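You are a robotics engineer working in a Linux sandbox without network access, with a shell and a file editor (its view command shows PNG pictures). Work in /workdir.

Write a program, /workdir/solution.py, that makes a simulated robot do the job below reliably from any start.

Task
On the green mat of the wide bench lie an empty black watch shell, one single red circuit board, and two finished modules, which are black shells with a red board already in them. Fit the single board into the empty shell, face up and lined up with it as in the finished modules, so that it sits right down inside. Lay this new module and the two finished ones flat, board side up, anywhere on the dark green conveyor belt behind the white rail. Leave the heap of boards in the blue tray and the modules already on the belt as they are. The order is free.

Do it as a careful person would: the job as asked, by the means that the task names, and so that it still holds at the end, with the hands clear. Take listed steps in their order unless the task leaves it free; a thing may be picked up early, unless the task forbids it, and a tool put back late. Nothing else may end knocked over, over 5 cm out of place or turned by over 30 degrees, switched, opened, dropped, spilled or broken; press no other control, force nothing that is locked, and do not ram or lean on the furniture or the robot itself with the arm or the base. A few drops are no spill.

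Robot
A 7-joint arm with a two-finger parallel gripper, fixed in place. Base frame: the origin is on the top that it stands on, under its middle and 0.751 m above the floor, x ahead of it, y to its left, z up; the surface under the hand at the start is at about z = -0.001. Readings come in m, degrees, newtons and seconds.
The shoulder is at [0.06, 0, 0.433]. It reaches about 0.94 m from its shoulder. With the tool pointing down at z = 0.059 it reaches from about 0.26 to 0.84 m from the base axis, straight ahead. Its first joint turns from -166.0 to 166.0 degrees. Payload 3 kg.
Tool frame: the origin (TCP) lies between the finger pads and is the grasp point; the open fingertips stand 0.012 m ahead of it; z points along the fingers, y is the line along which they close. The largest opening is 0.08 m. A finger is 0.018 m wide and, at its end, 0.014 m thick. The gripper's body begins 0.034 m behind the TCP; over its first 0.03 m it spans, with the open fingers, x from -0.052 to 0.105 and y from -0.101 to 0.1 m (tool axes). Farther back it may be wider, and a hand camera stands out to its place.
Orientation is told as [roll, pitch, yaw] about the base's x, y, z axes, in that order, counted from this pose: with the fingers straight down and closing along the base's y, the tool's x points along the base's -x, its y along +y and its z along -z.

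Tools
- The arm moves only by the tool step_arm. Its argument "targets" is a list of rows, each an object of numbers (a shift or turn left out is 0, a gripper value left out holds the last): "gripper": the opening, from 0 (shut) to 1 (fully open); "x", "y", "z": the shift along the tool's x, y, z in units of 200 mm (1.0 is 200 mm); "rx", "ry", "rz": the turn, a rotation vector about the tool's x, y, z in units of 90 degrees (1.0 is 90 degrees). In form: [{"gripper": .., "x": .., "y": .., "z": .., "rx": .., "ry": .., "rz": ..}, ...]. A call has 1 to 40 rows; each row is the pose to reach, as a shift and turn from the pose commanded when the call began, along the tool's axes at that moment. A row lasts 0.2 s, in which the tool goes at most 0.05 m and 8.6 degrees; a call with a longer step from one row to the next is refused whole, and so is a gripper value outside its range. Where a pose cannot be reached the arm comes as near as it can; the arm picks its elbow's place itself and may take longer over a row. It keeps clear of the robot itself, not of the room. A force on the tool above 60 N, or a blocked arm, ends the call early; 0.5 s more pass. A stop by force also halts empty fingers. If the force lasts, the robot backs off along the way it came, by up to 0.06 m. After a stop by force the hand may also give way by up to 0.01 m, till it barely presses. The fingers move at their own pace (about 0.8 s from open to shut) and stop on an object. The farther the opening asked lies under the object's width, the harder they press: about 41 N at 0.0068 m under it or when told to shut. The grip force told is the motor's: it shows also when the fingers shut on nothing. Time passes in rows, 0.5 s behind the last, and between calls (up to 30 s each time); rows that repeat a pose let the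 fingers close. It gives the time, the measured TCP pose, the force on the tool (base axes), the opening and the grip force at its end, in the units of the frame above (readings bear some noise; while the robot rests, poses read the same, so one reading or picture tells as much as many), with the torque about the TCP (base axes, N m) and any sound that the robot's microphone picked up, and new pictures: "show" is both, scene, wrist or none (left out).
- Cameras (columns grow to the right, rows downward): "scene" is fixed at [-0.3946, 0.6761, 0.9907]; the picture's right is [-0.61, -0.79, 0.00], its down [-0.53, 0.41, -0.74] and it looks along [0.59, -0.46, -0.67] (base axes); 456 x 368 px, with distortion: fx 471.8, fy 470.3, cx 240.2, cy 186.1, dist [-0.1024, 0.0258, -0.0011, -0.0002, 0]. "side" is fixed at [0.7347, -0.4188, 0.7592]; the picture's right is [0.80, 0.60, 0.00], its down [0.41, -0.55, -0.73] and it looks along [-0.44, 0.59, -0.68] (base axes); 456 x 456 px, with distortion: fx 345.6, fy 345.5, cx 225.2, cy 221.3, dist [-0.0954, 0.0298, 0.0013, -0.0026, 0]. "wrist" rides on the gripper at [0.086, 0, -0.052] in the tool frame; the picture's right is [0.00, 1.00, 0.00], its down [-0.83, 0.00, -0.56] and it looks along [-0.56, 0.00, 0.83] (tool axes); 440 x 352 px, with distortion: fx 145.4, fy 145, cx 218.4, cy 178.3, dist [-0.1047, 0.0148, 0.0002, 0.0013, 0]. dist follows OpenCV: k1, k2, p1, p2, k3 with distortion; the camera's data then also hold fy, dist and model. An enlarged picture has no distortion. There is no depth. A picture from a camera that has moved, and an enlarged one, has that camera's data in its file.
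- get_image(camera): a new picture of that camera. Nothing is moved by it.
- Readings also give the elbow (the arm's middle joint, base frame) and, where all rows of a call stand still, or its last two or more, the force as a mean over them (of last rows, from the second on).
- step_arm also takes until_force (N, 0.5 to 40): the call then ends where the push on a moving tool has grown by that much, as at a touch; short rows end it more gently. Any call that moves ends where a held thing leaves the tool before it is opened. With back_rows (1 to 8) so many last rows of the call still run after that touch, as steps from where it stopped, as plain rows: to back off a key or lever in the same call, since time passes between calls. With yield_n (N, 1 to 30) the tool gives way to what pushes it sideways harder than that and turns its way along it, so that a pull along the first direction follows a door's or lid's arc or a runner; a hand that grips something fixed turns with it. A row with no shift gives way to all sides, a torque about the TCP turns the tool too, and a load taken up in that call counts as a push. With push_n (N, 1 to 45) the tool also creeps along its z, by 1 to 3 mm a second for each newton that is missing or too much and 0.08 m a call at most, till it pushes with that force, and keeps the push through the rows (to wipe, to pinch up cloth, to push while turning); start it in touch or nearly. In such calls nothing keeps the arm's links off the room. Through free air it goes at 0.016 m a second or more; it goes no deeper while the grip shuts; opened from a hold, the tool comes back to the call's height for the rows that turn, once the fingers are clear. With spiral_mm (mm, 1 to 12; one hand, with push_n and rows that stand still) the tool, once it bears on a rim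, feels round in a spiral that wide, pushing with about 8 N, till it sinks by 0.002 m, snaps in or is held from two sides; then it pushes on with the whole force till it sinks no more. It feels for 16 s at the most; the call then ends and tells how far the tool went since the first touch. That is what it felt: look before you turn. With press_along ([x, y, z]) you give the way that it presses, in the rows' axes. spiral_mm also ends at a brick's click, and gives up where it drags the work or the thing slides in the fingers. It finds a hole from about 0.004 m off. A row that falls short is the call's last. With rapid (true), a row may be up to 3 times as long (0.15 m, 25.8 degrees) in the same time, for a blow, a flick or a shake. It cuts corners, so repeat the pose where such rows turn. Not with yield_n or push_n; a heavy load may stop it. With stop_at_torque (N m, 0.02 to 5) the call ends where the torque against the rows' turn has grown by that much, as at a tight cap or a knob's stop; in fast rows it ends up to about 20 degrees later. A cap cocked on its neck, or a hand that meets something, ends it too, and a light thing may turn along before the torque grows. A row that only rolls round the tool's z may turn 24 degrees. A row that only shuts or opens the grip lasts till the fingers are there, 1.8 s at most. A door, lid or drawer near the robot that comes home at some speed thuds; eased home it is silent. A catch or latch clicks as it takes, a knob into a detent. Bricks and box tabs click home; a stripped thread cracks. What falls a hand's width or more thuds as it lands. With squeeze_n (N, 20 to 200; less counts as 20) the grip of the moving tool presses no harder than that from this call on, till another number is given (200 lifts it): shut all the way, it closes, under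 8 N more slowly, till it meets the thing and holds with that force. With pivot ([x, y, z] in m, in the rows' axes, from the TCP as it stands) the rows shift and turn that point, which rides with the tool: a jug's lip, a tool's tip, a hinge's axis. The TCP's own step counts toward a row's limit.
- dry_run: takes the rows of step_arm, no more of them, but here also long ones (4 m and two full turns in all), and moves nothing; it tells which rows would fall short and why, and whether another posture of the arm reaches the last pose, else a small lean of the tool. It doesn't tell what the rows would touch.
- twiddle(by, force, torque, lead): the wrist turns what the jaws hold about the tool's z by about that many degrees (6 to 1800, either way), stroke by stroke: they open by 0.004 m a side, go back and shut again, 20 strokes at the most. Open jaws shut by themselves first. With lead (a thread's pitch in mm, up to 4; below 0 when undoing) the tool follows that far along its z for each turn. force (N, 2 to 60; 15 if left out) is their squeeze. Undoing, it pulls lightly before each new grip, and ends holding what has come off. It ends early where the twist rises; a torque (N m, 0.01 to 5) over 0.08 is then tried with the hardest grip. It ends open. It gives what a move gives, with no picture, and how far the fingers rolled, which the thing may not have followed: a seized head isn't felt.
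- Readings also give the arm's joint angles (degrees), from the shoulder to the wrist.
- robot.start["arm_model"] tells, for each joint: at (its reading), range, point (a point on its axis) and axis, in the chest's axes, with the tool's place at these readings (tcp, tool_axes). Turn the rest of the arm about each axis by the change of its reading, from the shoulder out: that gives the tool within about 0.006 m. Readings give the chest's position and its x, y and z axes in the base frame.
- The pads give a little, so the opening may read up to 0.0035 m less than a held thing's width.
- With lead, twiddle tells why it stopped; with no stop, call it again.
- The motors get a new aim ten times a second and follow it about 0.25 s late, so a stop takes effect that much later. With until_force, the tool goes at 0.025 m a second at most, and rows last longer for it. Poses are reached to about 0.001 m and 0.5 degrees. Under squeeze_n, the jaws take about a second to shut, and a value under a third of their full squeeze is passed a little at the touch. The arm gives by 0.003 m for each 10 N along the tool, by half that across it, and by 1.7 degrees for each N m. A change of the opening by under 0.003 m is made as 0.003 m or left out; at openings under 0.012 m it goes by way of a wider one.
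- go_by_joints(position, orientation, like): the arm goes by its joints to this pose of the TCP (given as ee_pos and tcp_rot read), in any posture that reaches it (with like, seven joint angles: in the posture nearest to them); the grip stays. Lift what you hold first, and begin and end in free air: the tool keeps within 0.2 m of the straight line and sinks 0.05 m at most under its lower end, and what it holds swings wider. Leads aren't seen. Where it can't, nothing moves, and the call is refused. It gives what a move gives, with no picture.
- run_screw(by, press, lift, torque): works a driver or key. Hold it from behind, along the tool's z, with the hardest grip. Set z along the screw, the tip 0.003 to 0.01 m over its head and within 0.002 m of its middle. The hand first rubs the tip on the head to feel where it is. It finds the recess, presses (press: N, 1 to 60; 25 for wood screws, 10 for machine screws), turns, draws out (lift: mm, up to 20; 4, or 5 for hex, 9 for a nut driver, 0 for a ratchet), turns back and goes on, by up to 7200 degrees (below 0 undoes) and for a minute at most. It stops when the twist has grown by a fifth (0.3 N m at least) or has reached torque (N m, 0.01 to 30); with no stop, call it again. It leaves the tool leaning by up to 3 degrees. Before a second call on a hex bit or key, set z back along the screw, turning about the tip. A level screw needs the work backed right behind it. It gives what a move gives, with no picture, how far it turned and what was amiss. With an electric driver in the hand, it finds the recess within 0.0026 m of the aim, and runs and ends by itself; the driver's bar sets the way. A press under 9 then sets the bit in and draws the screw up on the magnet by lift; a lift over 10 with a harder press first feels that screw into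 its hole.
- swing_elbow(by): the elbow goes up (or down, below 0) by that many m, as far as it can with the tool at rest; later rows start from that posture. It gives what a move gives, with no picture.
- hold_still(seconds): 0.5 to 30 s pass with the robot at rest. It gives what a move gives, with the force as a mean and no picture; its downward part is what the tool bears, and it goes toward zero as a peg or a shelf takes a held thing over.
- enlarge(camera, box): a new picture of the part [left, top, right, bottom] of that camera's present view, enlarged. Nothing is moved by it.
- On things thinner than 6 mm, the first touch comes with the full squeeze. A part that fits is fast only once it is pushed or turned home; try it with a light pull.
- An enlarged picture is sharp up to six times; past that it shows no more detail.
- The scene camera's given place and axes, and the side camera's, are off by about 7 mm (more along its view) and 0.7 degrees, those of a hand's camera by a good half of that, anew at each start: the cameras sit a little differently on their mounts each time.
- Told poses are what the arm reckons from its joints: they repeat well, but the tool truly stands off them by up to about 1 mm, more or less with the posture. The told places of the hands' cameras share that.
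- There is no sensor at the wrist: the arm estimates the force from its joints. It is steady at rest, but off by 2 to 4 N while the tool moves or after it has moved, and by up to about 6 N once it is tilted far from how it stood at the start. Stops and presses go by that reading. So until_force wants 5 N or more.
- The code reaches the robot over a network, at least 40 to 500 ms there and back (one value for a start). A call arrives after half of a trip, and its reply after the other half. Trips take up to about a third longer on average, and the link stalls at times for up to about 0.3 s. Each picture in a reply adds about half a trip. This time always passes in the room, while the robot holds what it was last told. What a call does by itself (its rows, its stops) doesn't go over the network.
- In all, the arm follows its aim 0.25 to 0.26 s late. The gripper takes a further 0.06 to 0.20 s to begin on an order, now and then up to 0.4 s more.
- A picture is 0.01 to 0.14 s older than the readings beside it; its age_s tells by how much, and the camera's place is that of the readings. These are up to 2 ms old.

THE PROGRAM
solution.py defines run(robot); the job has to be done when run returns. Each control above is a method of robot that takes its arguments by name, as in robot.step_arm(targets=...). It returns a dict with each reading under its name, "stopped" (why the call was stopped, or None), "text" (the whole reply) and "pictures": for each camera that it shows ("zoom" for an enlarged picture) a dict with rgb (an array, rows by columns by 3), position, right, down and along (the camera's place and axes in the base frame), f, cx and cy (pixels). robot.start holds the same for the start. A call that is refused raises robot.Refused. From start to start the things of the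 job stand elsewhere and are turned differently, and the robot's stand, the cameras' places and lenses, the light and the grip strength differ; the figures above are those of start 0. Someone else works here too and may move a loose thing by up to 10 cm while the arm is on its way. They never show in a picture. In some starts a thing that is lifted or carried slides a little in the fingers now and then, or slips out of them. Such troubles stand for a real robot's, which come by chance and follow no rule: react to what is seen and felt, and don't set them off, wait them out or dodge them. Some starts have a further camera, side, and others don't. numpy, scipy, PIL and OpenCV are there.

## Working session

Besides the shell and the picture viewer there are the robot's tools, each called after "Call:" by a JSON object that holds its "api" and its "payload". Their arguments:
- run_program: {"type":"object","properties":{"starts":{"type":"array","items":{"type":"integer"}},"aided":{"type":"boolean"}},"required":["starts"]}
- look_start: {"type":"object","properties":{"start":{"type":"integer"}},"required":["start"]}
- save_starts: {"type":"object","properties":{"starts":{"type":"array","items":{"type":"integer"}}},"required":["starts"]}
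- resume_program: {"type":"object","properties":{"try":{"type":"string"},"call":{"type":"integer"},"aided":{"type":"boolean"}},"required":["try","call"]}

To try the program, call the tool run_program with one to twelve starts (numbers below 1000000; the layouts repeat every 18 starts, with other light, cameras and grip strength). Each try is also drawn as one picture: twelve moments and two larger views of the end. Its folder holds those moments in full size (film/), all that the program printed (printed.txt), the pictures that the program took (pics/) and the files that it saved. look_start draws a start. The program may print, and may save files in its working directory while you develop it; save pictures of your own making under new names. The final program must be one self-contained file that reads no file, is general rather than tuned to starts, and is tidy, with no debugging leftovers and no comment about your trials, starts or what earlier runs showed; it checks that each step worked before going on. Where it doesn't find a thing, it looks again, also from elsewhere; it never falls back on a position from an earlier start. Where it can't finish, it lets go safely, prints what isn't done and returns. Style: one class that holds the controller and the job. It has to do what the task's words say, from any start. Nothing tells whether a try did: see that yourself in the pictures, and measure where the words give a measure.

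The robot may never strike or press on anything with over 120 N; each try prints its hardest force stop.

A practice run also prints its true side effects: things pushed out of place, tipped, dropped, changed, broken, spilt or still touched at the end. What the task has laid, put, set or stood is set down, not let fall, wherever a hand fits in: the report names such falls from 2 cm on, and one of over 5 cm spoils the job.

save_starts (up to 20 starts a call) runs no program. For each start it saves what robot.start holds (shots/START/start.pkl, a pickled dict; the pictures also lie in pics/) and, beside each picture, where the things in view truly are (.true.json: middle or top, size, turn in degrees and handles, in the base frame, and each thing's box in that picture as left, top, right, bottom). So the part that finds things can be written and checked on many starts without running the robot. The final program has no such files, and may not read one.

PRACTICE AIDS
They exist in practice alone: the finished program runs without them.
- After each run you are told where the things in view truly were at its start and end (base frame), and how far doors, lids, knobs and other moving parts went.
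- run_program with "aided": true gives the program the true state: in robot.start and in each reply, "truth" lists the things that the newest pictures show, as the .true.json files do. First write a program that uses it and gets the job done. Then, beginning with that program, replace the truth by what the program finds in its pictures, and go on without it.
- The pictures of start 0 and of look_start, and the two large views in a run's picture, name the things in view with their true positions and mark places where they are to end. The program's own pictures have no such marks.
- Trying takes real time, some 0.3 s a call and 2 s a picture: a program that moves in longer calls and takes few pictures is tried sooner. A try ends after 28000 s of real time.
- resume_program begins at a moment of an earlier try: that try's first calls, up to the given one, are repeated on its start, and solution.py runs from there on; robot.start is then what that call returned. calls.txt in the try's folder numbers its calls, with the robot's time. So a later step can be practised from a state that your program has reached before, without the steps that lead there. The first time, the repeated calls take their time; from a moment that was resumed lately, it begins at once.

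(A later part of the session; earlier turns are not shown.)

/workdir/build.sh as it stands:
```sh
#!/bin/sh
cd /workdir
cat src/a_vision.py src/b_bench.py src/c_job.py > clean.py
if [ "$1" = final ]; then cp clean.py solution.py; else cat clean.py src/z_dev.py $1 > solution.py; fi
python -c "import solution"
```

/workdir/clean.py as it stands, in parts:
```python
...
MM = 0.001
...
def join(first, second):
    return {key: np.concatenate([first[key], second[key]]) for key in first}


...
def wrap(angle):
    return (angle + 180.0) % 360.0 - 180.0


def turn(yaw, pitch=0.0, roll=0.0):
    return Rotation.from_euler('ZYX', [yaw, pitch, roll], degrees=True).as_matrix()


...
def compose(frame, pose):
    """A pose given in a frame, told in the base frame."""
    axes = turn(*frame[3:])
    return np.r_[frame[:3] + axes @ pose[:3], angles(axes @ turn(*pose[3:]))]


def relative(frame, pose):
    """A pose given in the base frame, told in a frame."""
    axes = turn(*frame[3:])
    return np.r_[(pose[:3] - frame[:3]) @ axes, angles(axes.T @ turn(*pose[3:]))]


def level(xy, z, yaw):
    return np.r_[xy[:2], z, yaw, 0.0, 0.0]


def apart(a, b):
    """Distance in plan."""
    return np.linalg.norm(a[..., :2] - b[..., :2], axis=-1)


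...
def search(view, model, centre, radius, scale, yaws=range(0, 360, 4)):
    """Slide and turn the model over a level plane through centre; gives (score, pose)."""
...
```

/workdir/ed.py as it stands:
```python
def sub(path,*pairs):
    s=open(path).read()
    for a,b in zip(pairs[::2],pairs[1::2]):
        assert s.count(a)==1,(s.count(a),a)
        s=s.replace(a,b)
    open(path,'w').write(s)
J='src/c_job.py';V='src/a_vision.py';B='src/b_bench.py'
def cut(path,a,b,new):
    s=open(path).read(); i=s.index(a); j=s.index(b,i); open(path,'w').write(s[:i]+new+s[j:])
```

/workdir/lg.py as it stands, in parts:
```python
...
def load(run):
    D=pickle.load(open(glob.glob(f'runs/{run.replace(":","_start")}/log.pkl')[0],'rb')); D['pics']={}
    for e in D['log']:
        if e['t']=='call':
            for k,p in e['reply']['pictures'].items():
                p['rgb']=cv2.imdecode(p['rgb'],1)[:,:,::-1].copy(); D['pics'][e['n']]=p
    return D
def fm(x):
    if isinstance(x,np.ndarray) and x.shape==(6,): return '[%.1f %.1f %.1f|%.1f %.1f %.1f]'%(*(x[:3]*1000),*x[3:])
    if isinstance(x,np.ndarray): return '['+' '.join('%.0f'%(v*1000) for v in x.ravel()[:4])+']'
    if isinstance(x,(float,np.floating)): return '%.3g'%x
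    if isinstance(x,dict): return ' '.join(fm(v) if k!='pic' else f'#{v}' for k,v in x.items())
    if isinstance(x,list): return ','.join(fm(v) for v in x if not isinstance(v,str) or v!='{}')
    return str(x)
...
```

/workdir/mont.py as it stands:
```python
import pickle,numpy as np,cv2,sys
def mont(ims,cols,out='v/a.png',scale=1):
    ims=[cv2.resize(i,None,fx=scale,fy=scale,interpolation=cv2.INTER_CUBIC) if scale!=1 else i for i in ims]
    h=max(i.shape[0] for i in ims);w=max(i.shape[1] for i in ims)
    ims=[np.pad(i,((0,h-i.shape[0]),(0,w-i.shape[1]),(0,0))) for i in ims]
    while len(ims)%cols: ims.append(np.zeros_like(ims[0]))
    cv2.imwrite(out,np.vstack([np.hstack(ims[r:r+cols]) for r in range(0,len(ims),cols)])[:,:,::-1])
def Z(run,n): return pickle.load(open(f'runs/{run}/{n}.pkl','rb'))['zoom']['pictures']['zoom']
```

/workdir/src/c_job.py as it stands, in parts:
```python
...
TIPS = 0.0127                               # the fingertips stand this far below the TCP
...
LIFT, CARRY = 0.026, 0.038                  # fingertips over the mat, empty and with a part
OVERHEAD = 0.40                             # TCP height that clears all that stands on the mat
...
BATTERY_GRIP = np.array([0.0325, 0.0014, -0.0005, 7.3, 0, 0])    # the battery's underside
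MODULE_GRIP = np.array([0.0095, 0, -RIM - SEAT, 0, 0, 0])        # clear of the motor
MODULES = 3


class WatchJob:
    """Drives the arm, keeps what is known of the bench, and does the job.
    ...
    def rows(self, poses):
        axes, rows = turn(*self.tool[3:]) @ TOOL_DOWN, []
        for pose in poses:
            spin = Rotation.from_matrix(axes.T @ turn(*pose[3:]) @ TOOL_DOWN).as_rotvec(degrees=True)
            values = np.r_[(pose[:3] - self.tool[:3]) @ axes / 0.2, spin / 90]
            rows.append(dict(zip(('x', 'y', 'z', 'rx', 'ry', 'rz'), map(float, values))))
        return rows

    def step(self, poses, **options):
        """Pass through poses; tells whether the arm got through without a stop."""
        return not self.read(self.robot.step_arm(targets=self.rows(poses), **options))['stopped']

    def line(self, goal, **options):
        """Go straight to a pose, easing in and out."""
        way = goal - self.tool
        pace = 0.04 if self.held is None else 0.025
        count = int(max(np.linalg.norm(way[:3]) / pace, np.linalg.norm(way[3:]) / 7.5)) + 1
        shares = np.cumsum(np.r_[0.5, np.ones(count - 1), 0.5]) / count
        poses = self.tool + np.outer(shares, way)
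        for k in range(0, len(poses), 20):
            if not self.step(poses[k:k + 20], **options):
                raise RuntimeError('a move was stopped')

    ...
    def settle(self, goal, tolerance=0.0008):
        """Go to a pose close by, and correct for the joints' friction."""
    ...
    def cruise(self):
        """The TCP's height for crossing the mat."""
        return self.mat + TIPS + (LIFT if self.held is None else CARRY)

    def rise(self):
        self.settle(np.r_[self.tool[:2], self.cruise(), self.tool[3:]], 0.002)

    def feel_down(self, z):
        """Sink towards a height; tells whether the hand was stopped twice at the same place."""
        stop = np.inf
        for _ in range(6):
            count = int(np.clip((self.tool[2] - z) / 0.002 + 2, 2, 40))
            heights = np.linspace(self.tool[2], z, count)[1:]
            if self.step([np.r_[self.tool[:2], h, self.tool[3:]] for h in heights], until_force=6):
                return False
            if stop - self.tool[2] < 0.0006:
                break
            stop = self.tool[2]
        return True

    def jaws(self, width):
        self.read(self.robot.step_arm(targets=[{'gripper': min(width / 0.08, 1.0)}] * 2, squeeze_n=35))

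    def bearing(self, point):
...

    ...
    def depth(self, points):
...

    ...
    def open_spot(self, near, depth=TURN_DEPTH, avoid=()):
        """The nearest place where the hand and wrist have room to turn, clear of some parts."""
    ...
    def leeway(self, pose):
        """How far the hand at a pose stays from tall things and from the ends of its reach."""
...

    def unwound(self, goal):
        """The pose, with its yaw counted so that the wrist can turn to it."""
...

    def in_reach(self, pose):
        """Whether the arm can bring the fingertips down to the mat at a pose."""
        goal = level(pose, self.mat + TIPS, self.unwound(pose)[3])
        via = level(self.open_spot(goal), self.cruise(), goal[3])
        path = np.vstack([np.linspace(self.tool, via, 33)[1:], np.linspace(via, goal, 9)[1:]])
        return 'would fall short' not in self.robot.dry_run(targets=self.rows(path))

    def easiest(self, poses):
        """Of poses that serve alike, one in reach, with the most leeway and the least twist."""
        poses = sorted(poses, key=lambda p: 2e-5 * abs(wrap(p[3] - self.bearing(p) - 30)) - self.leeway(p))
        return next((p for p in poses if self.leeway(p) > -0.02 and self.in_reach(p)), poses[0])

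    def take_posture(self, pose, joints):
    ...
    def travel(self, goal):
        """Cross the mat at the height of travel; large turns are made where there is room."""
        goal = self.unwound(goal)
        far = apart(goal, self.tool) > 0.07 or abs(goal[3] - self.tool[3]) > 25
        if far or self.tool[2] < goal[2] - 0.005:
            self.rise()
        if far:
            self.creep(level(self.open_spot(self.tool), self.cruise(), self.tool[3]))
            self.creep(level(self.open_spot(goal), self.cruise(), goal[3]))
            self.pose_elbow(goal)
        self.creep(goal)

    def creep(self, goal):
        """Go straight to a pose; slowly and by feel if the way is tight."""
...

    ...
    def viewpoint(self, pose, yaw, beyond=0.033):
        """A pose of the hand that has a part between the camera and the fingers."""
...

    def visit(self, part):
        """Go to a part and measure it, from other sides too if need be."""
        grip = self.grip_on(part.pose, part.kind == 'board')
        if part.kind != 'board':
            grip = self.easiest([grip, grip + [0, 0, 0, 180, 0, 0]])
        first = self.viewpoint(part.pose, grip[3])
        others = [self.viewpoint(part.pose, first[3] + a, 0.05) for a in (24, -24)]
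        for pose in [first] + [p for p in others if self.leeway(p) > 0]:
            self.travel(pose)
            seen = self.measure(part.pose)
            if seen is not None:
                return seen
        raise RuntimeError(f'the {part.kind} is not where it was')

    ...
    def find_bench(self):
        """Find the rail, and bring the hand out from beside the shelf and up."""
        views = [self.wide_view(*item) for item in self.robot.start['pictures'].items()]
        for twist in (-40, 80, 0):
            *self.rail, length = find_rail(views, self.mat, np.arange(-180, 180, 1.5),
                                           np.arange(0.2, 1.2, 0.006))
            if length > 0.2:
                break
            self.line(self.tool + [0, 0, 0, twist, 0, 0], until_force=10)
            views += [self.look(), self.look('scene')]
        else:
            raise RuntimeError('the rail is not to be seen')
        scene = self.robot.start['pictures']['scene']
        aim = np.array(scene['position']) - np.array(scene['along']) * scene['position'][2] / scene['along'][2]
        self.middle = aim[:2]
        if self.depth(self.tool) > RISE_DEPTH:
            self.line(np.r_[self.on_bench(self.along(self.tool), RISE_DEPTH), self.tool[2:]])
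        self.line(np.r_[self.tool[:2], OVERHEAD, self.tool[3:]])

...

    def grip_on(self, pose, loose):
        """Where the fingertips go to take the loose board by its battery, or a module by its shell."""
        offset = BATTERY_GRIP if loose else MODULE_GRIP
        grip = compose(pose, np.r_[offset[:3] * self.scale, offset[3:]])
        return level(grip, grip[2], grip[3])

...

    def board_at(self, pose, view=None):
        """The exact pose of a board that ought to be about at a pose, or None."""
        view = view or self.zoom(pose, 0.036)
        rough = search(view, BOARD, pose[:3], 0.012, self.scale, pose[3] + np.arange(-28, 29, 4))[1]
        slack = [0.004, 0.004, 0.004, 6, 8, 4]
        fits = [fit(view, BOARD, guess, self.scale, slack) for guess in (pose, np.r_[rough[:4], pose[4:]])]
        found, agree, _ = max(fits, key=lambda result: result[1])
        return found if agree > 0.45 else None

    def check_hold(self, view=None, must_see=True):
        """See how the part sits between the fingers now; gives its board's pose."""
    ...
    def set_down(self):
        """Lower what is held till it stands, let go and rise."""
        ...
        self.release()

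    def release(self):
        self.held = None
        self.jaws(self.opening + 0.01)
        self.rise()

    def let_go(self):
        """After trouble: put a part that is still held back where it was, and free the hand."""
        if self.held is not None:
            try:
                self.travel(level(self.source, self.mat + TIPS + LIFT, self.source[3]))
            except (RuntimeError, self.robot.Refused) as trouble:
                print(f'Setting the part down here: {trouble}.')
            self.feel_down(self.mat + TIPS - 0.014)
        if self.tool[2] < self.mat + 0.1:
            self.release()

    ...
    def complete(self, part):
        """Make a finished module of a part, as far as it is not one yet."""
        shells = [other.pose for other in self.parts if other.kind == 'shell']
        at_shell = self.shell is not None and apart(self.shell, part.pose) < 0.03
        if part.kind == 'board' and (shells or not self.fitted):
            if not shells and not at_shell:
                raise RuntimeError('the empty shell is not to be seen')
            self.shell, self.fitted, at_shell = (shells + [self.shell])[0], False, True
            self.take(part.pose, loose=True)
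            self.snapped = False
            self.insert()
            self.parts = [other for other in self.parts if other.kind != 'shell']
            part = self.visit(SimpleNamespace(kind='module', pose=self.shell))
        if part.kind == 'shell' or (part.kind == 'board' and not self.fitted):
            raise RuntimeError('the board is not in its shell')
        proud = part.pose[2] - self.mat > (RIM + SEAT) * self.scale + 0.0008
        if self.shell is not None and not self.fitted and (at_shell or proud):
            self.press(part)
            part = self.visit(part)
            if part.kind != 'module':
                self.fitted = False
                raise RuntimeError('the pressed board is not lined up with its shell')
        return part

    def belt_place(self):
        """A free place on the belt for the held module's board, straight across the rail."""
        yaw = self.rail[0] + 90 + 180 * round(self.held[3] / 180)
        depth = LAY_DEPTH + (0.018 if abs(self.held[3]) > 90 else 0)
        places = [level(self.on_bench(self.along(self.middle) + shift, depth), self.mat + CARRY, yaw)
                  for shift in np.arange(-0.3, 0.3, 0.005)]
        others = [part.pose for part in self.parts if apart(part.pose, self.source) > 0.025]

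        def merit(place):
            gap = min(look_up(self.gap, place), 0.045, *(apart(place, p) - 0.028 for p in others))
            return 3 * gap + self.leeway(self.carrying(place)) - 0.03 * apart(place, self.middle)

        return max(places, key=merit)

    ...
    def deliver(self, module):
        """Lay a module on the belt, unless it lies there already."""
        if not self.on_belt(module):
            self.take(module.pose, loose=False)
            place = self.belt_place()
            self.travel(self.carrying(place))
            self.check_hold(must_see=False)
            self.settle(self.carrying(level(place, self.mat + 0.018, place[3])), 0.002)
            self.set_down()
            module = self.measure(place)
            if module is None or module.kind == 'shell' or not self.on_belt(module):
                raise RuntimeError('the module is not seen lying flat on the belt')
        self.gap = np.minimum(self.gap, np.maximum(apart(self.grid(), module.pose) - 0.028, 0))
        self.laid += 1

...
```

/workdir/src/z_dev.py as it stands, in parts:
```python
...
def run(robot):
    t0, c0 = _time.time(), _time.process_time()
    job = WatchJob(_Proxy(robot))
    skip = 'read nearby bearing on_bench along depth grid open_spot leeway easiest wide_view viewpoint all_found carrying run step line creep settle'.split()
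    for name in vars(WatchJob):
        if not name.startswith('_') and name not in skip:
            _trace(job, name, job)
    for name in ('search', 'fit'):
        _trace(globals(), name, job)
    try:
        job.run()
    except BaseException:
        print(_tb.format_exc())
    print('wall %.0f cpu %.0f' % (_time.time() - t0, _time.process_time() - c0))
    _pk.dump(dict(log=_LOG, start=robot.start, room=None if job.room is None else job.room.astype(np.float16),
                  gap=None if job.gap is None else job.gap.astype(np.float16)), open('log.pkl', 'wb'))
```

```bash
cd /workdir && python - <<'E'
from lg import *
D=load('014:11')
for e in D['log']:
    if e['t']=='call' and e['n'] in(104,105,106): print(e['n'],e['kw'].get('targets')[:2],'\n',' | '.join(l for l in e['reply']['text'].split('\n') if not l.startswith(('chest','elbow','joint a','truth')))[:900])
D=load('014:17')
for e in D['log']:
    if e['t']=='call' and (e['n'] in(142,145,146) or e['name']=='dry_run' and 125<e['n']<140): print(e['n'],' | '.join(l for l in e['reply']['text'].split('\n') if not l.startswith(('chest','truth')))[:700])
E
```

```text
104 [{'x': 0.008509123489395094, 'y': 0.0003018244923486867, 'z': -6.0987031786231495e-05, 'rx': -0.0011111085726311946, 'ry': 0.0033333020254774355, 'rz': -1.4544366128501369e-05}, {'x': 0.008509123489395094, 'y': 0.0003018244923486867, 'z': -6.0987031786231495e-05, 'rx': -0.0011111085726311946, 'ry': 0.0033333020254774355, 'rz': -1.4544366128501369e-05}] 
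 time: 151.5 | ee_pos: [0.744, 0.0142, 0.0151] | tcp_rot: [0.0, -0.7, 5.4] | wrist_force: [-7.9, -1.0, 34.3] | mean force: [-7.73, -0.81, 32.6] | moment: [0.14, 0.07, 0.01] | opening: 0.0 | finger_force: 17.9 | joints allow a turn about the tool's z of: [150.0, -230.0]
105 [{'x': 0.014838213692151186, 'y': 0.0024071866643807917, 'z': -0.00018129199895402628, 'rx': 0.0022222019143488723, 'ry': 0.0066666598973645535, 'rz': -1.1635528346572884e-05}, {'x': 0.014838213692151186, 'y': 0.0024071866643807917, 'z': -0.00018129199895402628, 'rx': 0.0022222019143488723, 'ry': 0.0066666598973645535, 'rz': -1.1635528346572884e-05}] 
 time: 153.7 | ee_pos: [0.7442, 0.0143, 0.0141] | tcp_rot: [-0.5, -0.7, 5.4] | wrist_force: [-5.6, -0.9, 44.3] | mean force: [-6.13, -0.97, 43.91] | moment: [0.09, 0.03, 0.04] | opening: 0.0 | finger_force: 18.2 | joints allow a turn about the tool's z of: [150.0, -230.0] | heard: snap
106 [{'x': -0.0006047415413447349, 'y': -0.00043193126958629755, 'z': -0.04949442113053275, 'rx': 0.0, 'ry': 0.0, 'rz': 0.0}, {'x': -0.0012094830826894696, 'y': -0.000863862539172595, 'z': -0.09898884226106548, 'rx': 0.0, 'ry': 0.0, 'rz': 0.0}] 
 time: 154.9 | ee_pos: [0.7429, 0.0149, 0.0144] | tcp_rot: [-0.4, -0.3, 5.3] | wrist_force: [-1.7, 0.2, 2.4] | moment: [0.06, 0.05, 0.1] | opening: 0.0 | finger_force: 0.1 | joints allow a turn about the tool's z of: [150.0, -230.0] | stops so far: 1, the hardest at 60 N | stopped in row 2: the force on the tool passed its limit at 60 N (the readings are from after the stop); the commanded pose is now the measured one
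134 would fall short: row 38, 39, 40 (row 38: the arm would meet the robot's body; short by 0.005 m and 0.0 degrees; no clear posture reaches the last pose from here; it does with the tool turned by [-17.0, -25.0, 0.0] degrees about the base axes)
135 would fall short: row 21, 22, 23, 24, 25, 38, 39, 40 (row 21: joint 7 at its end (1 is at the shoulder); short by 0.003 m and 38.0 degrees; no clear posture reaches the last pose from here; it does with the tool turned by [-5.0, 30.0, 0.0] degrees about the base axes)
142 time: 230.9 | ee_pos: [0.2069, 0.2763, 0.0349] | tcp_rot: [-0.2, 0.2, 99.9] | wrist_force: [-0.1, -1.3, 1.4] | moment: [0.43, -0.05, 0.1] | opening: 0.0418 | finger_force: 0.0 | joint angles: [45.1, 42.1, 25.3, 153.7, 53.9, -21.1, -87.4] | elbow: [0.2242, 0.214, 0.618] | joints allow a turn about the tool's z of: [30.0, -10.0]
145 time: 234.2 | ee_pos: [0.2131, 0.251, 0.035] | tcp_rot: [-0.1, 0.2, 99.4] | wrist_force: [2.4, -1.1, 0.4] | moment: [0.2, 0.34, 0.0] | opening: 0.0466 | finger_force: 0.0 | joint angles: [38.6, 43.0, 27.0, 157.1, 48.8, -24.6, -86.4] | elbow: [0.247, 0.1969, 0.614] | out of reach, approached as far as the arm can: row 2 (row 2: the arm would meet the robot's body; short by 0.012 m and 0.0 degrees) | joints allow a turn about the tool's z of: [40.0, 0.0]
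146 time: 235.2 | ee_pos: [0.2136, 0.2497, 0.0339] | tcp_rot: [-0.1, 0.2, 99.4] | wrist_force: [1.7, -0.8, 0.8] | moment: [0.18, 0.27, -0.03] | opening: 0.0466 | finger_force: 0.1 | joint angles: [38.3, 43.3, 26.9, 157.2, 48.4, -24.9, -86.4] | elbow: [0.2489, 0.197, 0.6131] | out of reach, approached as far as the arm can: row 1 (row 1: the arm would meet the robot's body; short by 0.007 m and 0.0 degrees) | joints allow a turn about the tool's z of: [40.0, 0.0]
```

View /workdir/runs/014_start11/film.png

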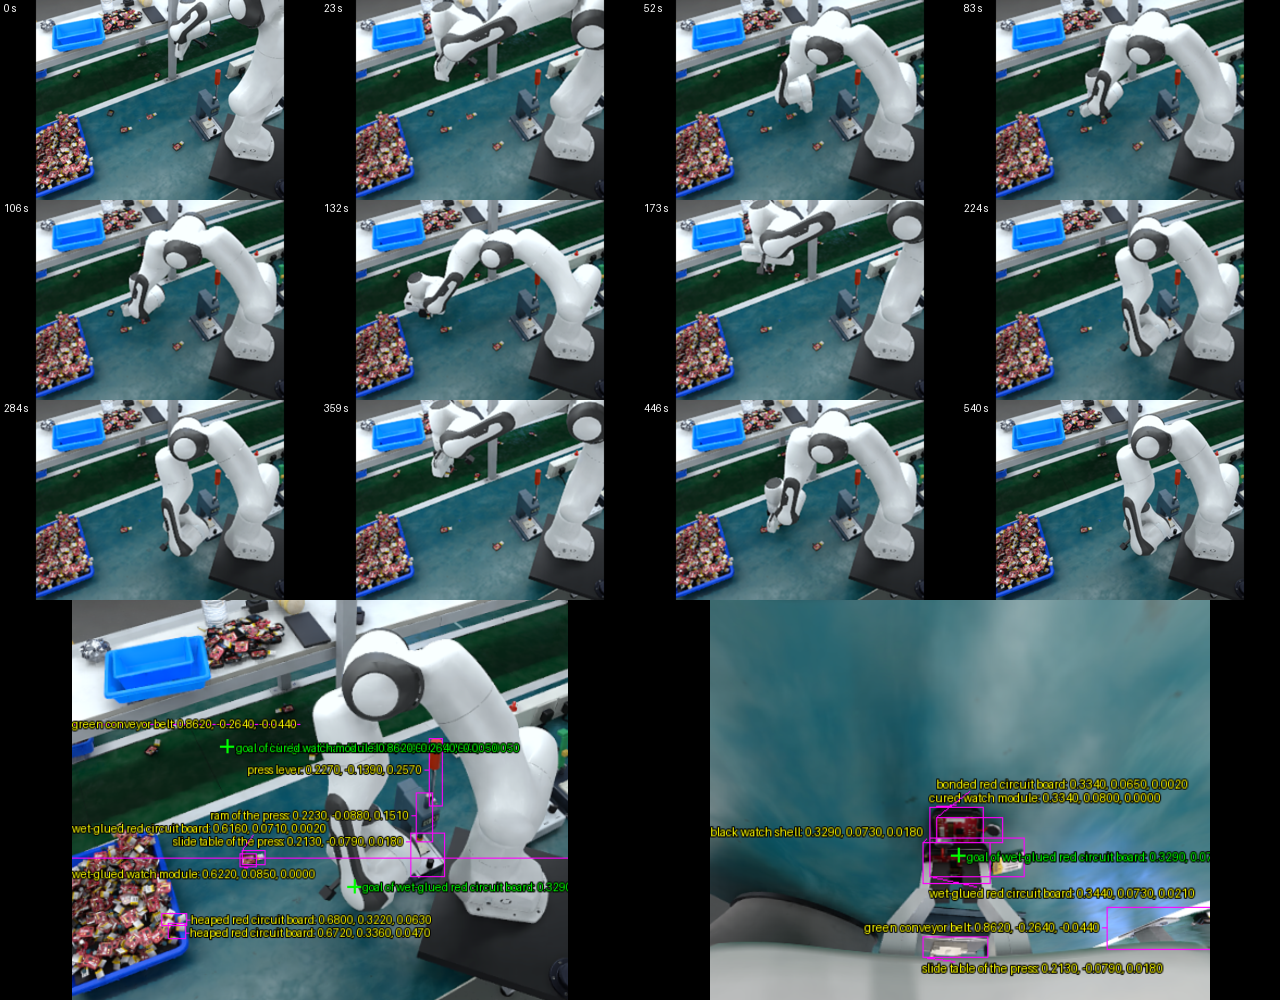

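```bash
cd /workdir && cat extra.py; cat runs/012_start17/printed.txt | head -30; python - <<'E'
from lg import *
D=load('010:17')
last=None
for e in D['log']:
    if e['t']=='call' and 'ee_pos' in e['reply'] and e['n']>120 and e['ctx'][-2:]==['take','feel_down']:
        r=e['reply']; print(e['n'],fm(np.r_[r['ee_pos'],r['tcp_rot'][::-1]]),np.round(r['joint angles']).astype(int),[l[:150] for l in r['text'].split('\n') if 'reach' in l or 'stopped' in l])
E
```

```text
def run(robot):
    job = WatchJob(robot)
    def dry(pose):
        axes = turn(*job.tool[3:]) @ TOOL_DOWN; rows=[]
        for p in np.linspace(job.tool,pose,5)[1:]:
            spin = Rotation.from_matrix(axes.T @ turn(*p[3:]) @ TOOL_DOWN).as_rotvec(degrees=True)
            rows.append(dict(zip(('x', 'y', 'z', 'rx', 'ry', 'rz'), map(float, np.r_[(p[:3] - job.tool[:3]) @ axes / 0.2, spin / 90]))))
        return robot.dry_run(targets=rows)
    r=dry(level([.217,.239],.012,99)); print(list(r),r['stopped'],r['text'])
    ok=dry(level([.4,.1],.012,20))['text']; print(ok)
    for b in (0,30,60,80):
        s=f'{b}:'
        for y in (0,45,90,135,180):
            lo,hi=.17,.41
            for _ in range(4):
                m=(lo+hi)/2
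                if 'short' in dry(level(job.shoulder[:2]+m*turn(b)[:2,0],.012,b+y))['text'].replace(ok,''): lo=m
                else: hi=m
            s+=' %.3f'%hi
        print(s)
['stopped', 'text', 'would fall short', 'pictures'] None would fall short: row 4 (row 4: the arm would meet the robot's body; short by 0.008 m and 41.0 degrees; no clear posture reaches the last pose from here; it does with the tool turned by [-15.0, -2.0, 0.0] degrees about the base axes)
every row is in reach
0: 0.200 0.185 0.200 0.185 0.185
30: 0.230 0.215 0.215 0.410 0.185
60: 0.305 0.410 0.305 0.410 0.260
80: 0.350 0.410 0.410 0.410 0.305
136 [213.5 249.5 13.8|99.1 0.1 0.0] [ 36  49  27 155  47 -28 -87] ["stopped in row 14: the force on the tool changed by as much as was asked; the commanded pose now lies on the row's line, as far along as the tool got"]
163 [211.3 250.7 13.6|100.1 0.1 -0.2] [ 59  43   0 159   1 -23 -42] ["stopped in row 13: the force on the tool changed by as much as was asked; the commanded pose now lies on the row's line, as far along as the tool got"]
196 [209.0 253.1 13.1|100.8 -0.1 -0.1] [ 39  48  26 155  44 -28 -85] ["stopped in row 14: the force on the tool changed by as much as was asked; the commanded pose now lies on the row's line, as far along as the tool got"]
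220 [202.7 256.7 13.2|103.3 0.3 -0.4] [ 41  48  26 155  46 -28 -87] ["stopped in row 14: the force on the tool changed by as much as was asked; the commanded pose now lies on the row's line, as far along as the tool got"]
244 [198.0 258.4 13.3|104.3 -0.1 -0.2] [ 40  49  26 155  45 -28 -87] ["stopped in row 13: the force on the tool changed by as much as was asked; the commanded pose now lies on the row's line, as far along as the tool got"]
268 [194.1 258.7 13.0|104.4 -0.1 -0.2] [ 41  49  26 155  44 -28 -86] ["stopped in row 14: the force on the tool changed by as much as was asked; the commanded pose now lies on the row's line, as far along as the tool got"]
294 [185.6 264.7 9.2|108.1 0.2 0.0] [ 43  50  27 154  47 -28 -90] ["stopped in row 16: the force on the tool changed by as much as was asked; the commanded pose now lies on the row's line, as far along as the tool got"]
```

```bash
cd /workdir && cat > extra.py <<'E'


def run(robot):
    import re
    job = WatchJob(robot)
    job.line(np.r_[.40,.30,.3,job.tool[3:]])
    job.line(level([.28,.31],.06,99))
    def dry(goal,dirn):
        a=goal.copy(); a[:2]+=.045*dirn; b=goal.copy(); b[:2]-=.03*dirn
        via=a.copy(); via[:3]=job.tool[:3]
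        path=np.vstack([np.linspace(job.tool,via,21)[1:],np.linspace(via,a,5)[1:],np.linspace(a,b,16)[1:]])
        r=robot.dry_run(targets=job.rows(path))
        if 'would fall short' not in r: return 'ok'
        m=re.search(r'\(row (\d+): (.*?);',r['text']); k=int(m.group(1))
        return ('%d'%(45-5*(k-24)) if k>=24 else 'r%d'%k)+('B' if 'body' in m.group(2) else m.group(2)[:9].replace('joint ','j'))
    d=turn(58)[:2,0]
    for yaw in (-81,-55,-30,9,45,75,99,130,160,189,230,260,279):
        print(yaw,*[f'{p}:'+dry(np.r_[.217,.239,.009,yaw,p,0],d) for p in (-20,-10,0,10,20)])
    for z in (.02,.04,.08,.15): print('z',z,dry(np.r_[.217,.239,z,99,0,0],d))
    for b in (20,30,40,50,70,80):
        print('b',b,*[dry(np.r_[job.shoulder[:2]+r*turn(b)[:2,0],.009,b+41,0,0],turn(b)[:2,0]) for r in (.25,.32)])
E
./build.sh extra.py
```

```text
(no output)
```

Call:
{"api": "run_program", "payload": {"starts": [17], "aided": true}}

```text
start 17: the program ran to its end; ended at 29 s after 83 calls; force stops 0; side effects: none; picture: runs/015_start17/film.png
truly, at the start (base frame, m): wet-glued red circuit board middle [0.455, 0.261, 0.001], turned -93.0 degrees; work shell top [0.575, 0.417, 0.001], turned 1.0 degrees; black watch shell middle [0.575, 0.417, 0.002], turned 1.0 degrees; green conveyor belt middle [0.845, 0.301, -0.042], turned -93.0 degrees; wet-glued watch module middle [0.442, 0.429, 0.002], turned -107.0 degrees; cured watch module middle [0.216, 0.249, 0.002], turned -81.0 degrees; bonded red circuit board middle [0.225, 0.237, 0.004], turned -81.0 degrees; wet-glued red circuit board middle [0.445, 0.414, 0.004], turned -107.0 degrees; heaped red circuit board middle [0.341, 0.652, 0.064], turned -111.0 degrees; heaped red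 circuit board middle [0.326, 0.657, 0.049], turned -102.0 degrees; heaped red circuit board middle [0.345, 0.676, 0.075], turned -42.0 degrees; heaped red circuit board middle [0.344, 0.667, 0.075], turned -34.0 degrees; heaped red circuit board middle [0.316, 0.681, 0.069], turned -79.0 degrees; heaped red circuit board middle [0.418, 0.644, 0.082], turned -36.0 degrees; heaped red circuit board middle [0.323, 0.675, 0.047], turned -157.0 degrees; heaped red circuit board middle [0.416, 0.659, 0.086], turned 69.0 degrees
truly, at the end (base frame, m): wet-glued red circuit board middle [0.455, 0.261, 0.001], turned -93.0 degrees; work shell top [0.575, 0.417, 0.001], turned 1.0 degrees; black watch shell middle [0.575, 0.417, 0.002], turned 1.0 degrees; green conveyor belt middle [0.845, 0.301, -0.042], turned -93.0 degrees; wet-glued watch module middle [0.442, 0.429, 0.002], turned -107.0 degrees; cured watch module middle [0.216, 0.249, 0.002], turned -81.0 degrees; bonded red circuit board middle [0.225, 0.237, 0.004], turned -81.0 degrees; wet-glued red circuit board middle [0.445, 0.414, 0.004], turned -107.0 degrees; slide table of the press middle [0.22, 0.048, 0.02], slid to 0.0 (shut 0.0, open 0.075); heaped red circuit board middle [0.341, 0.652, 0.064], turned -111.0 degrees; heaped red circuit board middle [0.326, 0.657, 0.049], turned -102.0 degrees; press lever middle [0.267, 0.009, 0.259], turned to -0.0 degrees (shut 0.0, open 88.0); heaped red circuit board middle [0.345, 0.676, 0.075], turned -42.0 degrees; heaped red circuit board middle [0.344, 0.667, 0.075], turned -34.0 degrees; heaped red circuit board middle [0.418, 0.644, 0.082], turned -36.0 degrees; heaped red circuit board middle [0.323, 0.675, 0.047], turned -157.0 degrees
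truly, parts that move: press lever turns from 0 (shut) to 88 (open) degrees: -0 at the start, -0 to -0 on the way, -0 at the end; ram of the press slides from 0 (shut) to 41 (open) mm: 0 at the start, 0 to 0 on the way, 0 at the end; slide table of the press slides from 0 (shut) to 75 (open) mm: 0 at the start, 0 to 0 on the way, 0 at the end
-81 -20:-15B -10:0B 0:15B 10:25B 20:35B
-55 -20:25B -10:25B 0:25B 10:25B 20:15B
-30 -20:35B -10:20B 0:-10B 10:-30B 20:ok
9 -20:5B -10:5j6 a 0:5B 10:0B 20:-5B
45 -20:-5B -10:25B 0:25B 10:10B 20:-15B
75 -20:10B -10:-10B 0:-25B 10:ok 20:ok
99 -20:35B -10:25B 0:5B 10:-5B 20:-20B
130 -20:0B -10:15B 0:25B 10:30B 20:30B
160 -20:ok -10:ok 0:ok 10:-15B 20:10B
189 -20:ok -10:ok 0:ok 10:-15B 20:0B
230 -20:ok -10:ok 0:ok 10:-25B 20:5B
260 -20:ok -10:-30B 0:-15B 10:5B 20:30B
279 -20:-15B -10:0B 0:15B 10:25B 20:35B
z 0.02 5B
z 0.04 5B
z 0.08 -15B
z 0.15 ok
b 20 ok ok
b 30 ok ok
b 40 -5B ok
b 50 40B -30B
b 70 30B ok
b 80 45B -25B
```

```bash
cd /workdir && python - <<'E'
from ed import *
sub(V,'''def apart(a, b):''','''def at_height(pose, z):
    return np.r_[pose[:2], z, pose[3:]]


def apart(a, b):''')
sub(J,"pace = 0.04 if self.held is None else 0.025","pace = 0.04 if self.held is None else 0.015",
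"self.settle(np.r_[self.tool[:2], self.cruise(), self.tool[3:]], 0.002)","self.settle(at_height(self.tool, self.cruise()), 0.002)",
"self.step([np.r_[self.tool[:2], h, self.tool[3:]] for h in heights], until_force=6)","self.step([at_height(self.tool, h) for h in heights], until_force=6)",
"self.line(np.r_[self.tool[:2], OVERHEAD, self.tool[3:]])","self.line(at_height(self.tool, OVERHEAD))",
"goal = level(pose, self.mat + TIPS, self.unwound(pose)[3])","goal = at_height(self.unwound(pose), self.mat + TIPS)",
'''        """Of poses that serve alike, one in reach, with the most leeway and the least twist."""
        poses = sorted(poses, key=lambda p: 2e-5 * abs(wrap(p[3] - self.bearing(p) - 30)) - self.leeway(p))
        return next((p for p in poses if self.leeway(p) > -0.02 and self.in_reach(p)), poses[0])
''','''        """Of poses that serve alike, one in reach, with much leeway and little twist or lean."""
        def cost(pose):
            twist = abs(wrap(pose[3] - self.bearing(pose) - 30))
            return 2e-5 * twist + 0.002 * abs(pose[4]) - self.leeway(pose)

        poses = sorted(poses, key=cost)
        return next((p for p in poses if self.leeway(p) > -0.02 and self.in_reach(p)), poses[0])
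''',
'''        grip = self.grip_on(part.pose, part.kind == 'board')
        if part.kind != 'board':
            grip = self.easiest([grip, grip + [0, 0, 0, 180, 0, 0]])
        first = self.viewpoint(part.pose, grip[3])
''','''        first = self.viewpoint(part.pose, self.easiest(self.grips(part))[3])
''')
cut(J,'    def grip_on(self','    def board_at(self','''    def grips(self, part):
        """Where the fingertips can take a board by its battery, or another part by its shell."""
        offset = BATTERY_GRIP if part.kind == 'board' else MODULE_GRIP
        spot = compose(part.pose, np.r_[offset[:3] * self.scale, offset[3:]])
        yaws = [spot[3]] if part.kind == 'board' else [spot[3], spot[3] + 180]
        return [np.r_[spot[:3] + turn(yaw) @ LEAN_SHIFT * lean, yaw, lean, 0]
                for yaw in yaws for lean in (0, 12, 20)]

    def pick_up(self, part):
        """Grip and lift the part under the camera."""
        grips = [grip for grip in self.grips(part) if abs(wrap(grip[3] - self.tool[3])) < 90]
        grip = self.easiest(grips or self.grips(part))
        width = (0.016 if part.kind == 'board' else 0.033) * self.scale
        self.jaws(width + 0.014)
        self.travel(at_height(grip, self.cruise()))
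        self.settle(at_height(grip, grip[2] + TIPS + 0.014))
        again = self.board_at(part.pose)
        if again is None or apart(again, part.pose) > 0.003:
            raise RuntimeError('the part has moved')
        self.feel_down(self.mat + TIPS - 0.014)
        ground = self.tool[2] - TIPS
        if ground < self.mat - (0.002 if self.depth(grip) < -0.05 else 0.01):
            self.calibrated = False
            raise RuntimeError('the ground beside the part is lower than expected')
        if ground > grip[2] + 0.003:
            raise RuntimeError('something is in the way beside the part')
        self.settle(at_height(grip, max(ground + 0.0007, grip[2] - 0.001) + TIPS), 0.0005)
        self.jaws(0.0)
        if abs(self.opening - width) > 0.004:
            raise RuntimeError('the fingers missed the part')
        self.held, self.source = relative(self.tool, part.pose), self.tool
        self.rise()
        self.check_hold(must_see=part.kind == 'board')

    def take(self, part):
        """Get a part into the upright hand; if only a leaning hand reaches it, move it out first."""
        self.pick_up(part)
        if self.tool[4] > 6:
            self.creep(np.r_[self.open_spot(self.tool, avoid=self.others()), self.tool[2:]])
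            part.pose = compose(self.tool, self.held)
            self.set_down()
            self.pick_up(self.visit(part))

    def others(self):
        """The parts that were seen from overhead, without the one last picked up."""
        return [part for part in self.parts if apart(part.pose, self.source) > 0.04]

''')
sub(J,'''    def release(self):
        self.held = None
''','''    def release(self):
        """Open the fingers and rise; shut ones, which may stand inside a shell, rise first."""
        self.held = None
        if self.opening < 0.003:
            self.rise()
''',
"self.travel(level(self.source, self.mat + TIPS + LIFT, self.source[3]))","self.travel(at_height(self.source, self.mat + TIPS + LIFT))",
"self.take(part.pose, loose=True)","self.take(part)",
"self.take(module.pose, loose=False)","self.take(SimpleNamespace(kind='module', pose=module.pose))",
'''        others = [part.pose for part in self.parts if apart(part.pose, self.source) > 0.025]
''','''        others = [part.pose for part in self.others()]
''',
'''                break
        self.rise()
        self.jaws(0.047)
''','''                break
        self.step([self.tool] * 6, push_n=3)
        self.rise()
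        self.jaws(0.047)
''',
"MODULES = 3\n","LEAN_SHIFT = np.array([0.14, 0, 0.12]) * MM                      # of a grip, per degree of lean\nMODULES = 3\n")
E
sed -i "s/'read nearby bearing/'read rows others grips nearby bearing/" src/z_dev.py; ./build.sh; grep -n "grip_on" src/*.py | head
```

```text
(no output)
```

Call:
{"api": "run_program", "payload": {"starts": [17,11,25,26], "aided": true}}

```text
start 17: the program ran to its end; ended at 314 s after 204 calls; force stops 0; side effects: none; picture: runs/016_start17/film.png
truly, at the start (base frame, m): wet-glued red circuit board middle [0.455, 0.261, 0.001], turned -93.0 degrees; work shell top [0.575, 0.417, 0.001], turned 1.0 degrees; black watch shell middle [0.575, 0.417, 0.002], turned 1.0 degrees; green conveyor belt middle [0.845, 0.301, -0.042], turned -93.0 degrees; wet-glued watch module middle [0.442, 0.429, 0.002], turned -107.0 degrees; cured watch module middle [0.216, 0.249, 0.002], turned -81.0 degrees; bonded red circuit board middle [0.225, 0.237, 0.004], turned -81.0 degrees; wet-glued red circuit board middle [0.445, 0.414, 0.004], turned -107.0 degrees; heaped red circuit board middle [0.341, 0.652, 0.064], turned -111.0 degrees; heaped red circuit board middle [0.326, 0.657, 0.049], turned -102.0 degrees; heaped red circuit board middle [0.345, 0.676, 0.075], turned -42.0 degrees; heaped red circuit board middle [0.344, 0.667, 0.075], turned -34.0 degrees; heaped red circuit board middle [0.316, 0.681, 0.069], turned -79.0 degrees; heaped red circuit board middle [0.418, 0.644, 0.082], turned -36.0 degrees; heaped red circuit board middle [0.323, 0.675, 0.047], turned -157.0 degrees; heaped red circuit board middle [0.416, 0.659, 0.086], turned 69.0 degrees
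truly, at the end (base frame, m): wet-glued red circuit board middle [0.727, 0.316, 0.0], turned -4.0 degrees; work shell top [0.713, 0.31, -0.003], turned -5.0 degrees; black watch shell middle [0.713, 0.31, -0.002], turned -5.0 degrees; green conveyor belt middle [0.845, 0.301, -0.042], turned -93.0 degrees; wet-glued watch module middle [0.725, 0.234, -0.002], turned 175.0 degrees; cured watch module middle [0.719, 0.159, -0.002], turned 175.0 degrees; black watch module middle [0.704, 0.289, 0.407], turned -101.0 degrees; fitted red circuit board middle [0.709, 0.276, 0.408], turned -101.0 degrees; fitted red circuit board middle [0.684, 0.214, 0.405], turned -106.0 degrees; black watch module middle [0.715, 0.325, 0.404], turned -12.0 degrees; black watch module middle [0.695, 0.226, 0.403], turned -106.0 degrees; red circuit board middle [0.72, 0.334, 0.426], turned 110.0 degrees; red circuit board middle [0.711, 0.274, 0.43], turned 56.0 degrees; fitted red circuit board middle [0.728, 0.329, 0.414], turned -12.0 degrees; black watch module middle [0.737, 0.284, 0.41], turned -98.0 degrees; fitted red circuit board middle [0.732, 0.27, 0.409], turned -98.0 degrees
truly, parts that move: press lever turns from 0 (shut) to 88 (open) degrees: -0 at the start, -0 to -0 on the way, -0 at the end; slide table of the press slides from 0 (shut) to 75 (open) mm: 0 at the start, 0 to 0 on the way, 0 at the end; ram of the press slides from 0 (shut) to 41 (open) mm: 0 at the start, 0 to 0 on the way, 0 at the end
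wall 341 cpu 23

start 11: the program ran to its end; ended at 285 s after 202 calls; force stops 1, the hardest at 60 N; side effects: none; picture: runs/016_start11/film.png
truly, at the start (base frame, m): wet-glued red circuit board middle [0.53, -0.055, 0.0], turned -131.0 degrees; work shell top [0.74, 0.014, -0.001], turned 95.0 degrees; black watch shell middle [0.74, 0.014, 0.0], turned 95.0 degrees; green conveyor belt middle [0.862, -0.264, -0.044], turned -131.0 degrees; wet-glued watch module middle [0.622, 0.085, 0.0], turned -145.0 degrees; cured watch module middle [0.334, 0.081, 0.0], turned -119.0 degrees; black hard case middle [0.547, -0.456, 0.402], turned -166.0 degrees; lid of the hard case middle [0.548, -0.456, 0.414], turned to -0.0 degrees (shut 0.0, open 150.0); black phone middle [0.631, -0.371, 0.402], turned 45.0 degrees; black door fob middle [0.545, -0.466, 0.42], turned -156.0 degrees; press lever middle [0.227, -0.139, 0.257], turned to -0.0 degrees (shut 0.0, open 88.0); black watch module middle [0.69, -0.304, 0.402], turned -53.0 degrees; fitted red circuit board middle [0.682, -0.233, 0.404], turned -144.0 degrees; fitted red circuit board middle [0.683, -0.286, 0.422], turned -113.0 degrees; black watch module middle [0.695, -0.325, 0.419], turned 49.0 degrees; black watch module middle [0.696, -0.276, 0.42], turned -113.0 degrees
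truly, at the end (base frame, m): wet-glued red circuit board middle [0.795, -0.168, -0.002], turned -41.0 degrees; work shell top [0.78, -0.165, -0.005], turned -42.0 degrees; black watch shell middle [0.78, -0.165, -0.004], turned -42.0 degrees; green conveyor belt middle [0.862, -0.264, -0.044], turned -131.0 degrees; wet-glued watch module middle [0.749, -0.231, -0.004], turned 139.0 degrees; cured watch module middle [0.698, -0.286, -0.004], turned 139.0 degrees; black watch module middle [0.743, -0.187, 0.406], turned -139.0 degrees; fitted red circuit board middle [0.74, -0.201, 0.406], turned -139.0 degrees; black watch module middle [0.775, -0.165, 0.402], turned -50.0 degrees; red circuit board middle [0.784, -0.161, 0.425], turned 72.0 degrees; fitted red circuit board middle [0.682, -0.233, 0.404], turned -144.0 degrees; black watch module middle [0.697, -0.231, 0.402], turned -144.0 degrees; fitted red circuit board middle [0.787, -0.17, 0.413], turned -50.0 degrees; red circuit board middle [0.74, -0.203, 0.429], turned 18.0 degrees; black watch module middle [0.767, -0.211, 0.409], turned -136.0 degrees; black watch module middle [0.774, -0.207, 0.422], turned -89.0 degrees
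truly, parts that move: lid of the hard case turns from 0 (shut) to 150 (open) degrees: -0 at the start, -0 to -0 on the way, -0 at the end; press lever turns from 0 (shut) to 88 (open) degrees: -0 at the start, -0 to -0 on the way, -0 at the end; ram of the press slides from 0 (shut) to 41 (open) mm: 0 at the start, 0 to 0 on the way, 0 at the end; slide table of the press slides from 0 (shut) to 75 (open) mm: 0 at the start, 0 to 0 on the way, 0 at the end; probe clamp of the tester turns from 0 (shut) to 105 (open) degrees: 95.1 at the start, 95.1 to 95.1 on the way, 95.1 at the end
Looking again: a part slipped out of the fingers.
wall 322 cpu 23

start 25: the program ran to its end; ended at 328 s after 209 calls; force stops 0; side effects: none; picture: runs/016_start25/film.png
truly, at the start (base frame, m): wet-glued red circuit board middle [0.43, 0.289, -0.001], turned -91.0 degrees; work shell top [0.528, 0.458, -0.001], turned 31.0 degrees; black watch shell middle [0.528, 0.458, 0.0], turned 31.0 degrees; green conveyor belt middle [0.818, 0.346, -0.044], turned -91.0 degrees; wet-glued watch module middle [0.409, 0.455, 0.0], turned -105.0 degrees; cured watch module middle [0.192, 0.265, 0.0], turned -79.0 degrees; press lever middle [0.254, 0.028, 0.257], turned to -0.0 degrees (shut 0.0, open 88.0); black hard case middle [0.703, -0.004, 0.402], turned -126.0 degrees; lid of the hard case middle [0.704, -0.004, 0.414], turned to -0.0 degrees (shut 0.0, open 150.0); black phone middle [0.712, 0.115, 0.402], turned -95.0 degrees; ram of the press middle [0.217, 0.064, 0.151], slid to 0.0 (shut 0.0, open 0.041); fitted red circuit board middle [0.661, 0.252, 0.403], turned -103.0 degrees; black watch module middle [0.713, 0.204, 0.402], turned -12.0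 degrees; fitted red circuit board middle [0.696, 0.213, 0.421], turned -73.0 degrees; black watch module middle [0.671, 0.264, 0.401], turned -103.0 degrees; black watch module middle [0.699, 0.229, 0.42], turned -73.0 degrees
truly, at the end (base frame, m): wet-glued red circuit board middle [0.704, 0.367, -0.002], turned -1.0 degrees; work shell top [0.69, 0.36, -0.005], turned -2.0 degrees; black watch shell middle [0.69, 0.36, -0.004], turned -2.0 degrees; green conveyor belt middle [0.818, 0.346, -0.044], turned -91.0 degrees; wet-glued watch module middle [0.707, 0.285, -0.004], turned 179.0 degrees; cured watch module middle [0.705, 0.209, -0.004], turned 178.0 degrees; black watch module middle [0.677, 0.328, 0.405], turned -98.0 degrees; fitted red circuit board middle [0.684, 0.315, 0.406], turned -98.0 degrees; black watch module middle [0.687, 0.364, 0.402], turned -10.0 degrees; fitted red circuit board middle [0.661, 0.252, 0.403], turned -103.0 degrees; red circuit board middle [0.692, 0.373, 0.424], turned 112.0 degrees; black watch module middle [0.671, 0.264, 0.401], turned -103.0 degrees; red circuit board middle [0.685, 0.313, 0.428], turned 59.0 degrees; fitted red circuit board middle [0.699, 0.369, 0.412], turned -10.0 degrees; black watch module middle [0.711, 0.325, 0.408], turned -95.0 degrees; black watch module middle [0.714, 0.333, 0.421], turned -48.0 degrees
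truly, parts that move: press lever turns from 0 (shut) to 88 (open) degrees: -0 at the start, -0 to -0 on the way, -0 at the end; lid of the hard case turns from 0 (shut) to 150 (open) degrees: -0 at the start, -0 to -0 on the way, -0 at the end; ram of the press slides from 0 (shut) to 41 (open) mm: 0 at the start, 0 to 0 on the way, 0 at the end; slide table of the press slides from 0 (shut) to 75 (open) mm: 0 at the start, 0 to 0 on the way, 0 at the end
Looking again: a part slipped out of the fingers.
wall 347 cpu 25

start 26: the program ran to its end; ended at 577 s after 455 calls; force stops 0; side effects: none; picture: runs/016_start26/film.png
truly, at the start (base frame, m): wet-glued red circuit board middle [0.453, 0.146, -0.005], turned -46.0 degrees; work shell top [0.439, 0.315, -0.005], turned -123.0 degrees; black watch shell middle [0.439, 0.315, -0.004], turned -123.0 degrees; green conveyor belt middle [0.69, 0.459, -0.048], turned -46.0 degrees; wet-glued watch module middle [0.322, 0.25, -0.004], turned -60.0 degrees; cured watch module middle [0.3, -0.038, -0.004], turned -34.0 degrees; fitted red circuit board middle [0.643, 0.282, 0.399], turned -59.0 degrees; wet-glued red circuit board middle [0.335, 0.242, -0.002], turned -60.0 degrees; black watch module middle [0.643, 0.297, 0.397], turned -59.0 degrees; black watch module middle [0.603, 0.347, 0.401], turned -54.0 degrees; fitted red circuit board middle [0.616, 0.342, 0.402], turned -54.0 degrees; black watch module middle [0.584, 0.38, 0.398], turned 35.0 degrees; press lever middle [0.511, -0.163, 0.253], turned to -0.0 degrees (shut 0.0, open 88.0); fitted red circuit board middle [0.673, 0.313, 0.404], turned -88.0 degrees; ram of the press middle [0.459, -0.163, 0.147], slid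 to 0.0 (shut 0.0, open 0.041); black watch module middle [0.665, 0.326, 0.403], turned -88.0 degrees
truly, at the end (base frame, m): wet-glued red circuit board middle [0.453, 0.146, -0.005], turned -46.0 degrees; work shell top [0.439, 0.315, -0.005], turned -123.0 degrees; black watch shell middle [0.439, 0.315, -0.004], turned -123.0 degrees; green conveyor belt middle [0.69, 0.459, -0.048], turned -46.0 degrees; wet-glued watch module middle [0.598, 0.382, -0.008], turned -137.0 degrees; cured watch module middle [0.532, 0.424, -0.008], turned 44.0 degrees; wet-glued red circuit board middle [0.594, 0.368, -0.006], turned -137.0 degrees; fitted red circuit board middle [0.74, 0.198, -0.006], turned -178.0 degrees; black watch module middle [0.753, 0.206, -0.008], turned -178.0 degrees; slide table of the press middle [0.45, -0.172, 0.014], slid to 0.0 (shut 0.0, open 0.075); bonded red circuit board middle [0.537, 0.438, -0.006], turned 44.0 degrees; ram of the press middle [0.459, -0.163, 0.147], slid to 0.0 (shut 0.0, open 0.041); press lever middle [0.511, -0.163, 0.253], turned to -0.0 degrees (shut 0.0, open 88.0); heaped red circuit board middle [0.206, 0.45, 0.062], turned -103.0 degrees; heaped red circuit board middle [0.148, 0.379, 0.076], turned 11.0 degrees; heaped red circuit board middle [0.173, 0.423, 0.065], turned 57.0 degrees
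truly, parts that move: press lever turns from 0 (shut) to 88 (open) degrees: -0 at the start, -0 to -0 on the way, -0 at the end; ram of the press slides from 0 (shut) to 41 (open) mm: 0 at the start, 0 to 0 on the way, 0 at the end; slide table of the press slides from 0 (shut) to 75 (open) mm: 0 at the start, 0 to 0 on the way, 0 at the end
Looking again: the board is not in its shell.
Looking again: the board is not in its shell.
Looking again: the empty shell is not to be seen.
Looking again: the empty shell is not to be seen.
Looking again: the board is not in its shell.
Looking again: the board is not in its shell.
Looking again: the empty shell is not to be seen.
Looking again: the empty shell is not to be seen.
Looking again: the board is not in its shell.
Looking again: the board is not in its shell.
Looking again: the empty shell is not to be seen.
Looking again: the empty shell is not to be seen.
Not done: the loose board was not seen to sit right down in the shell.
Not done: 2 of 3 modules are laid on the belt, and 2 parts were last seen off it.
wall 645 cpu 59
```

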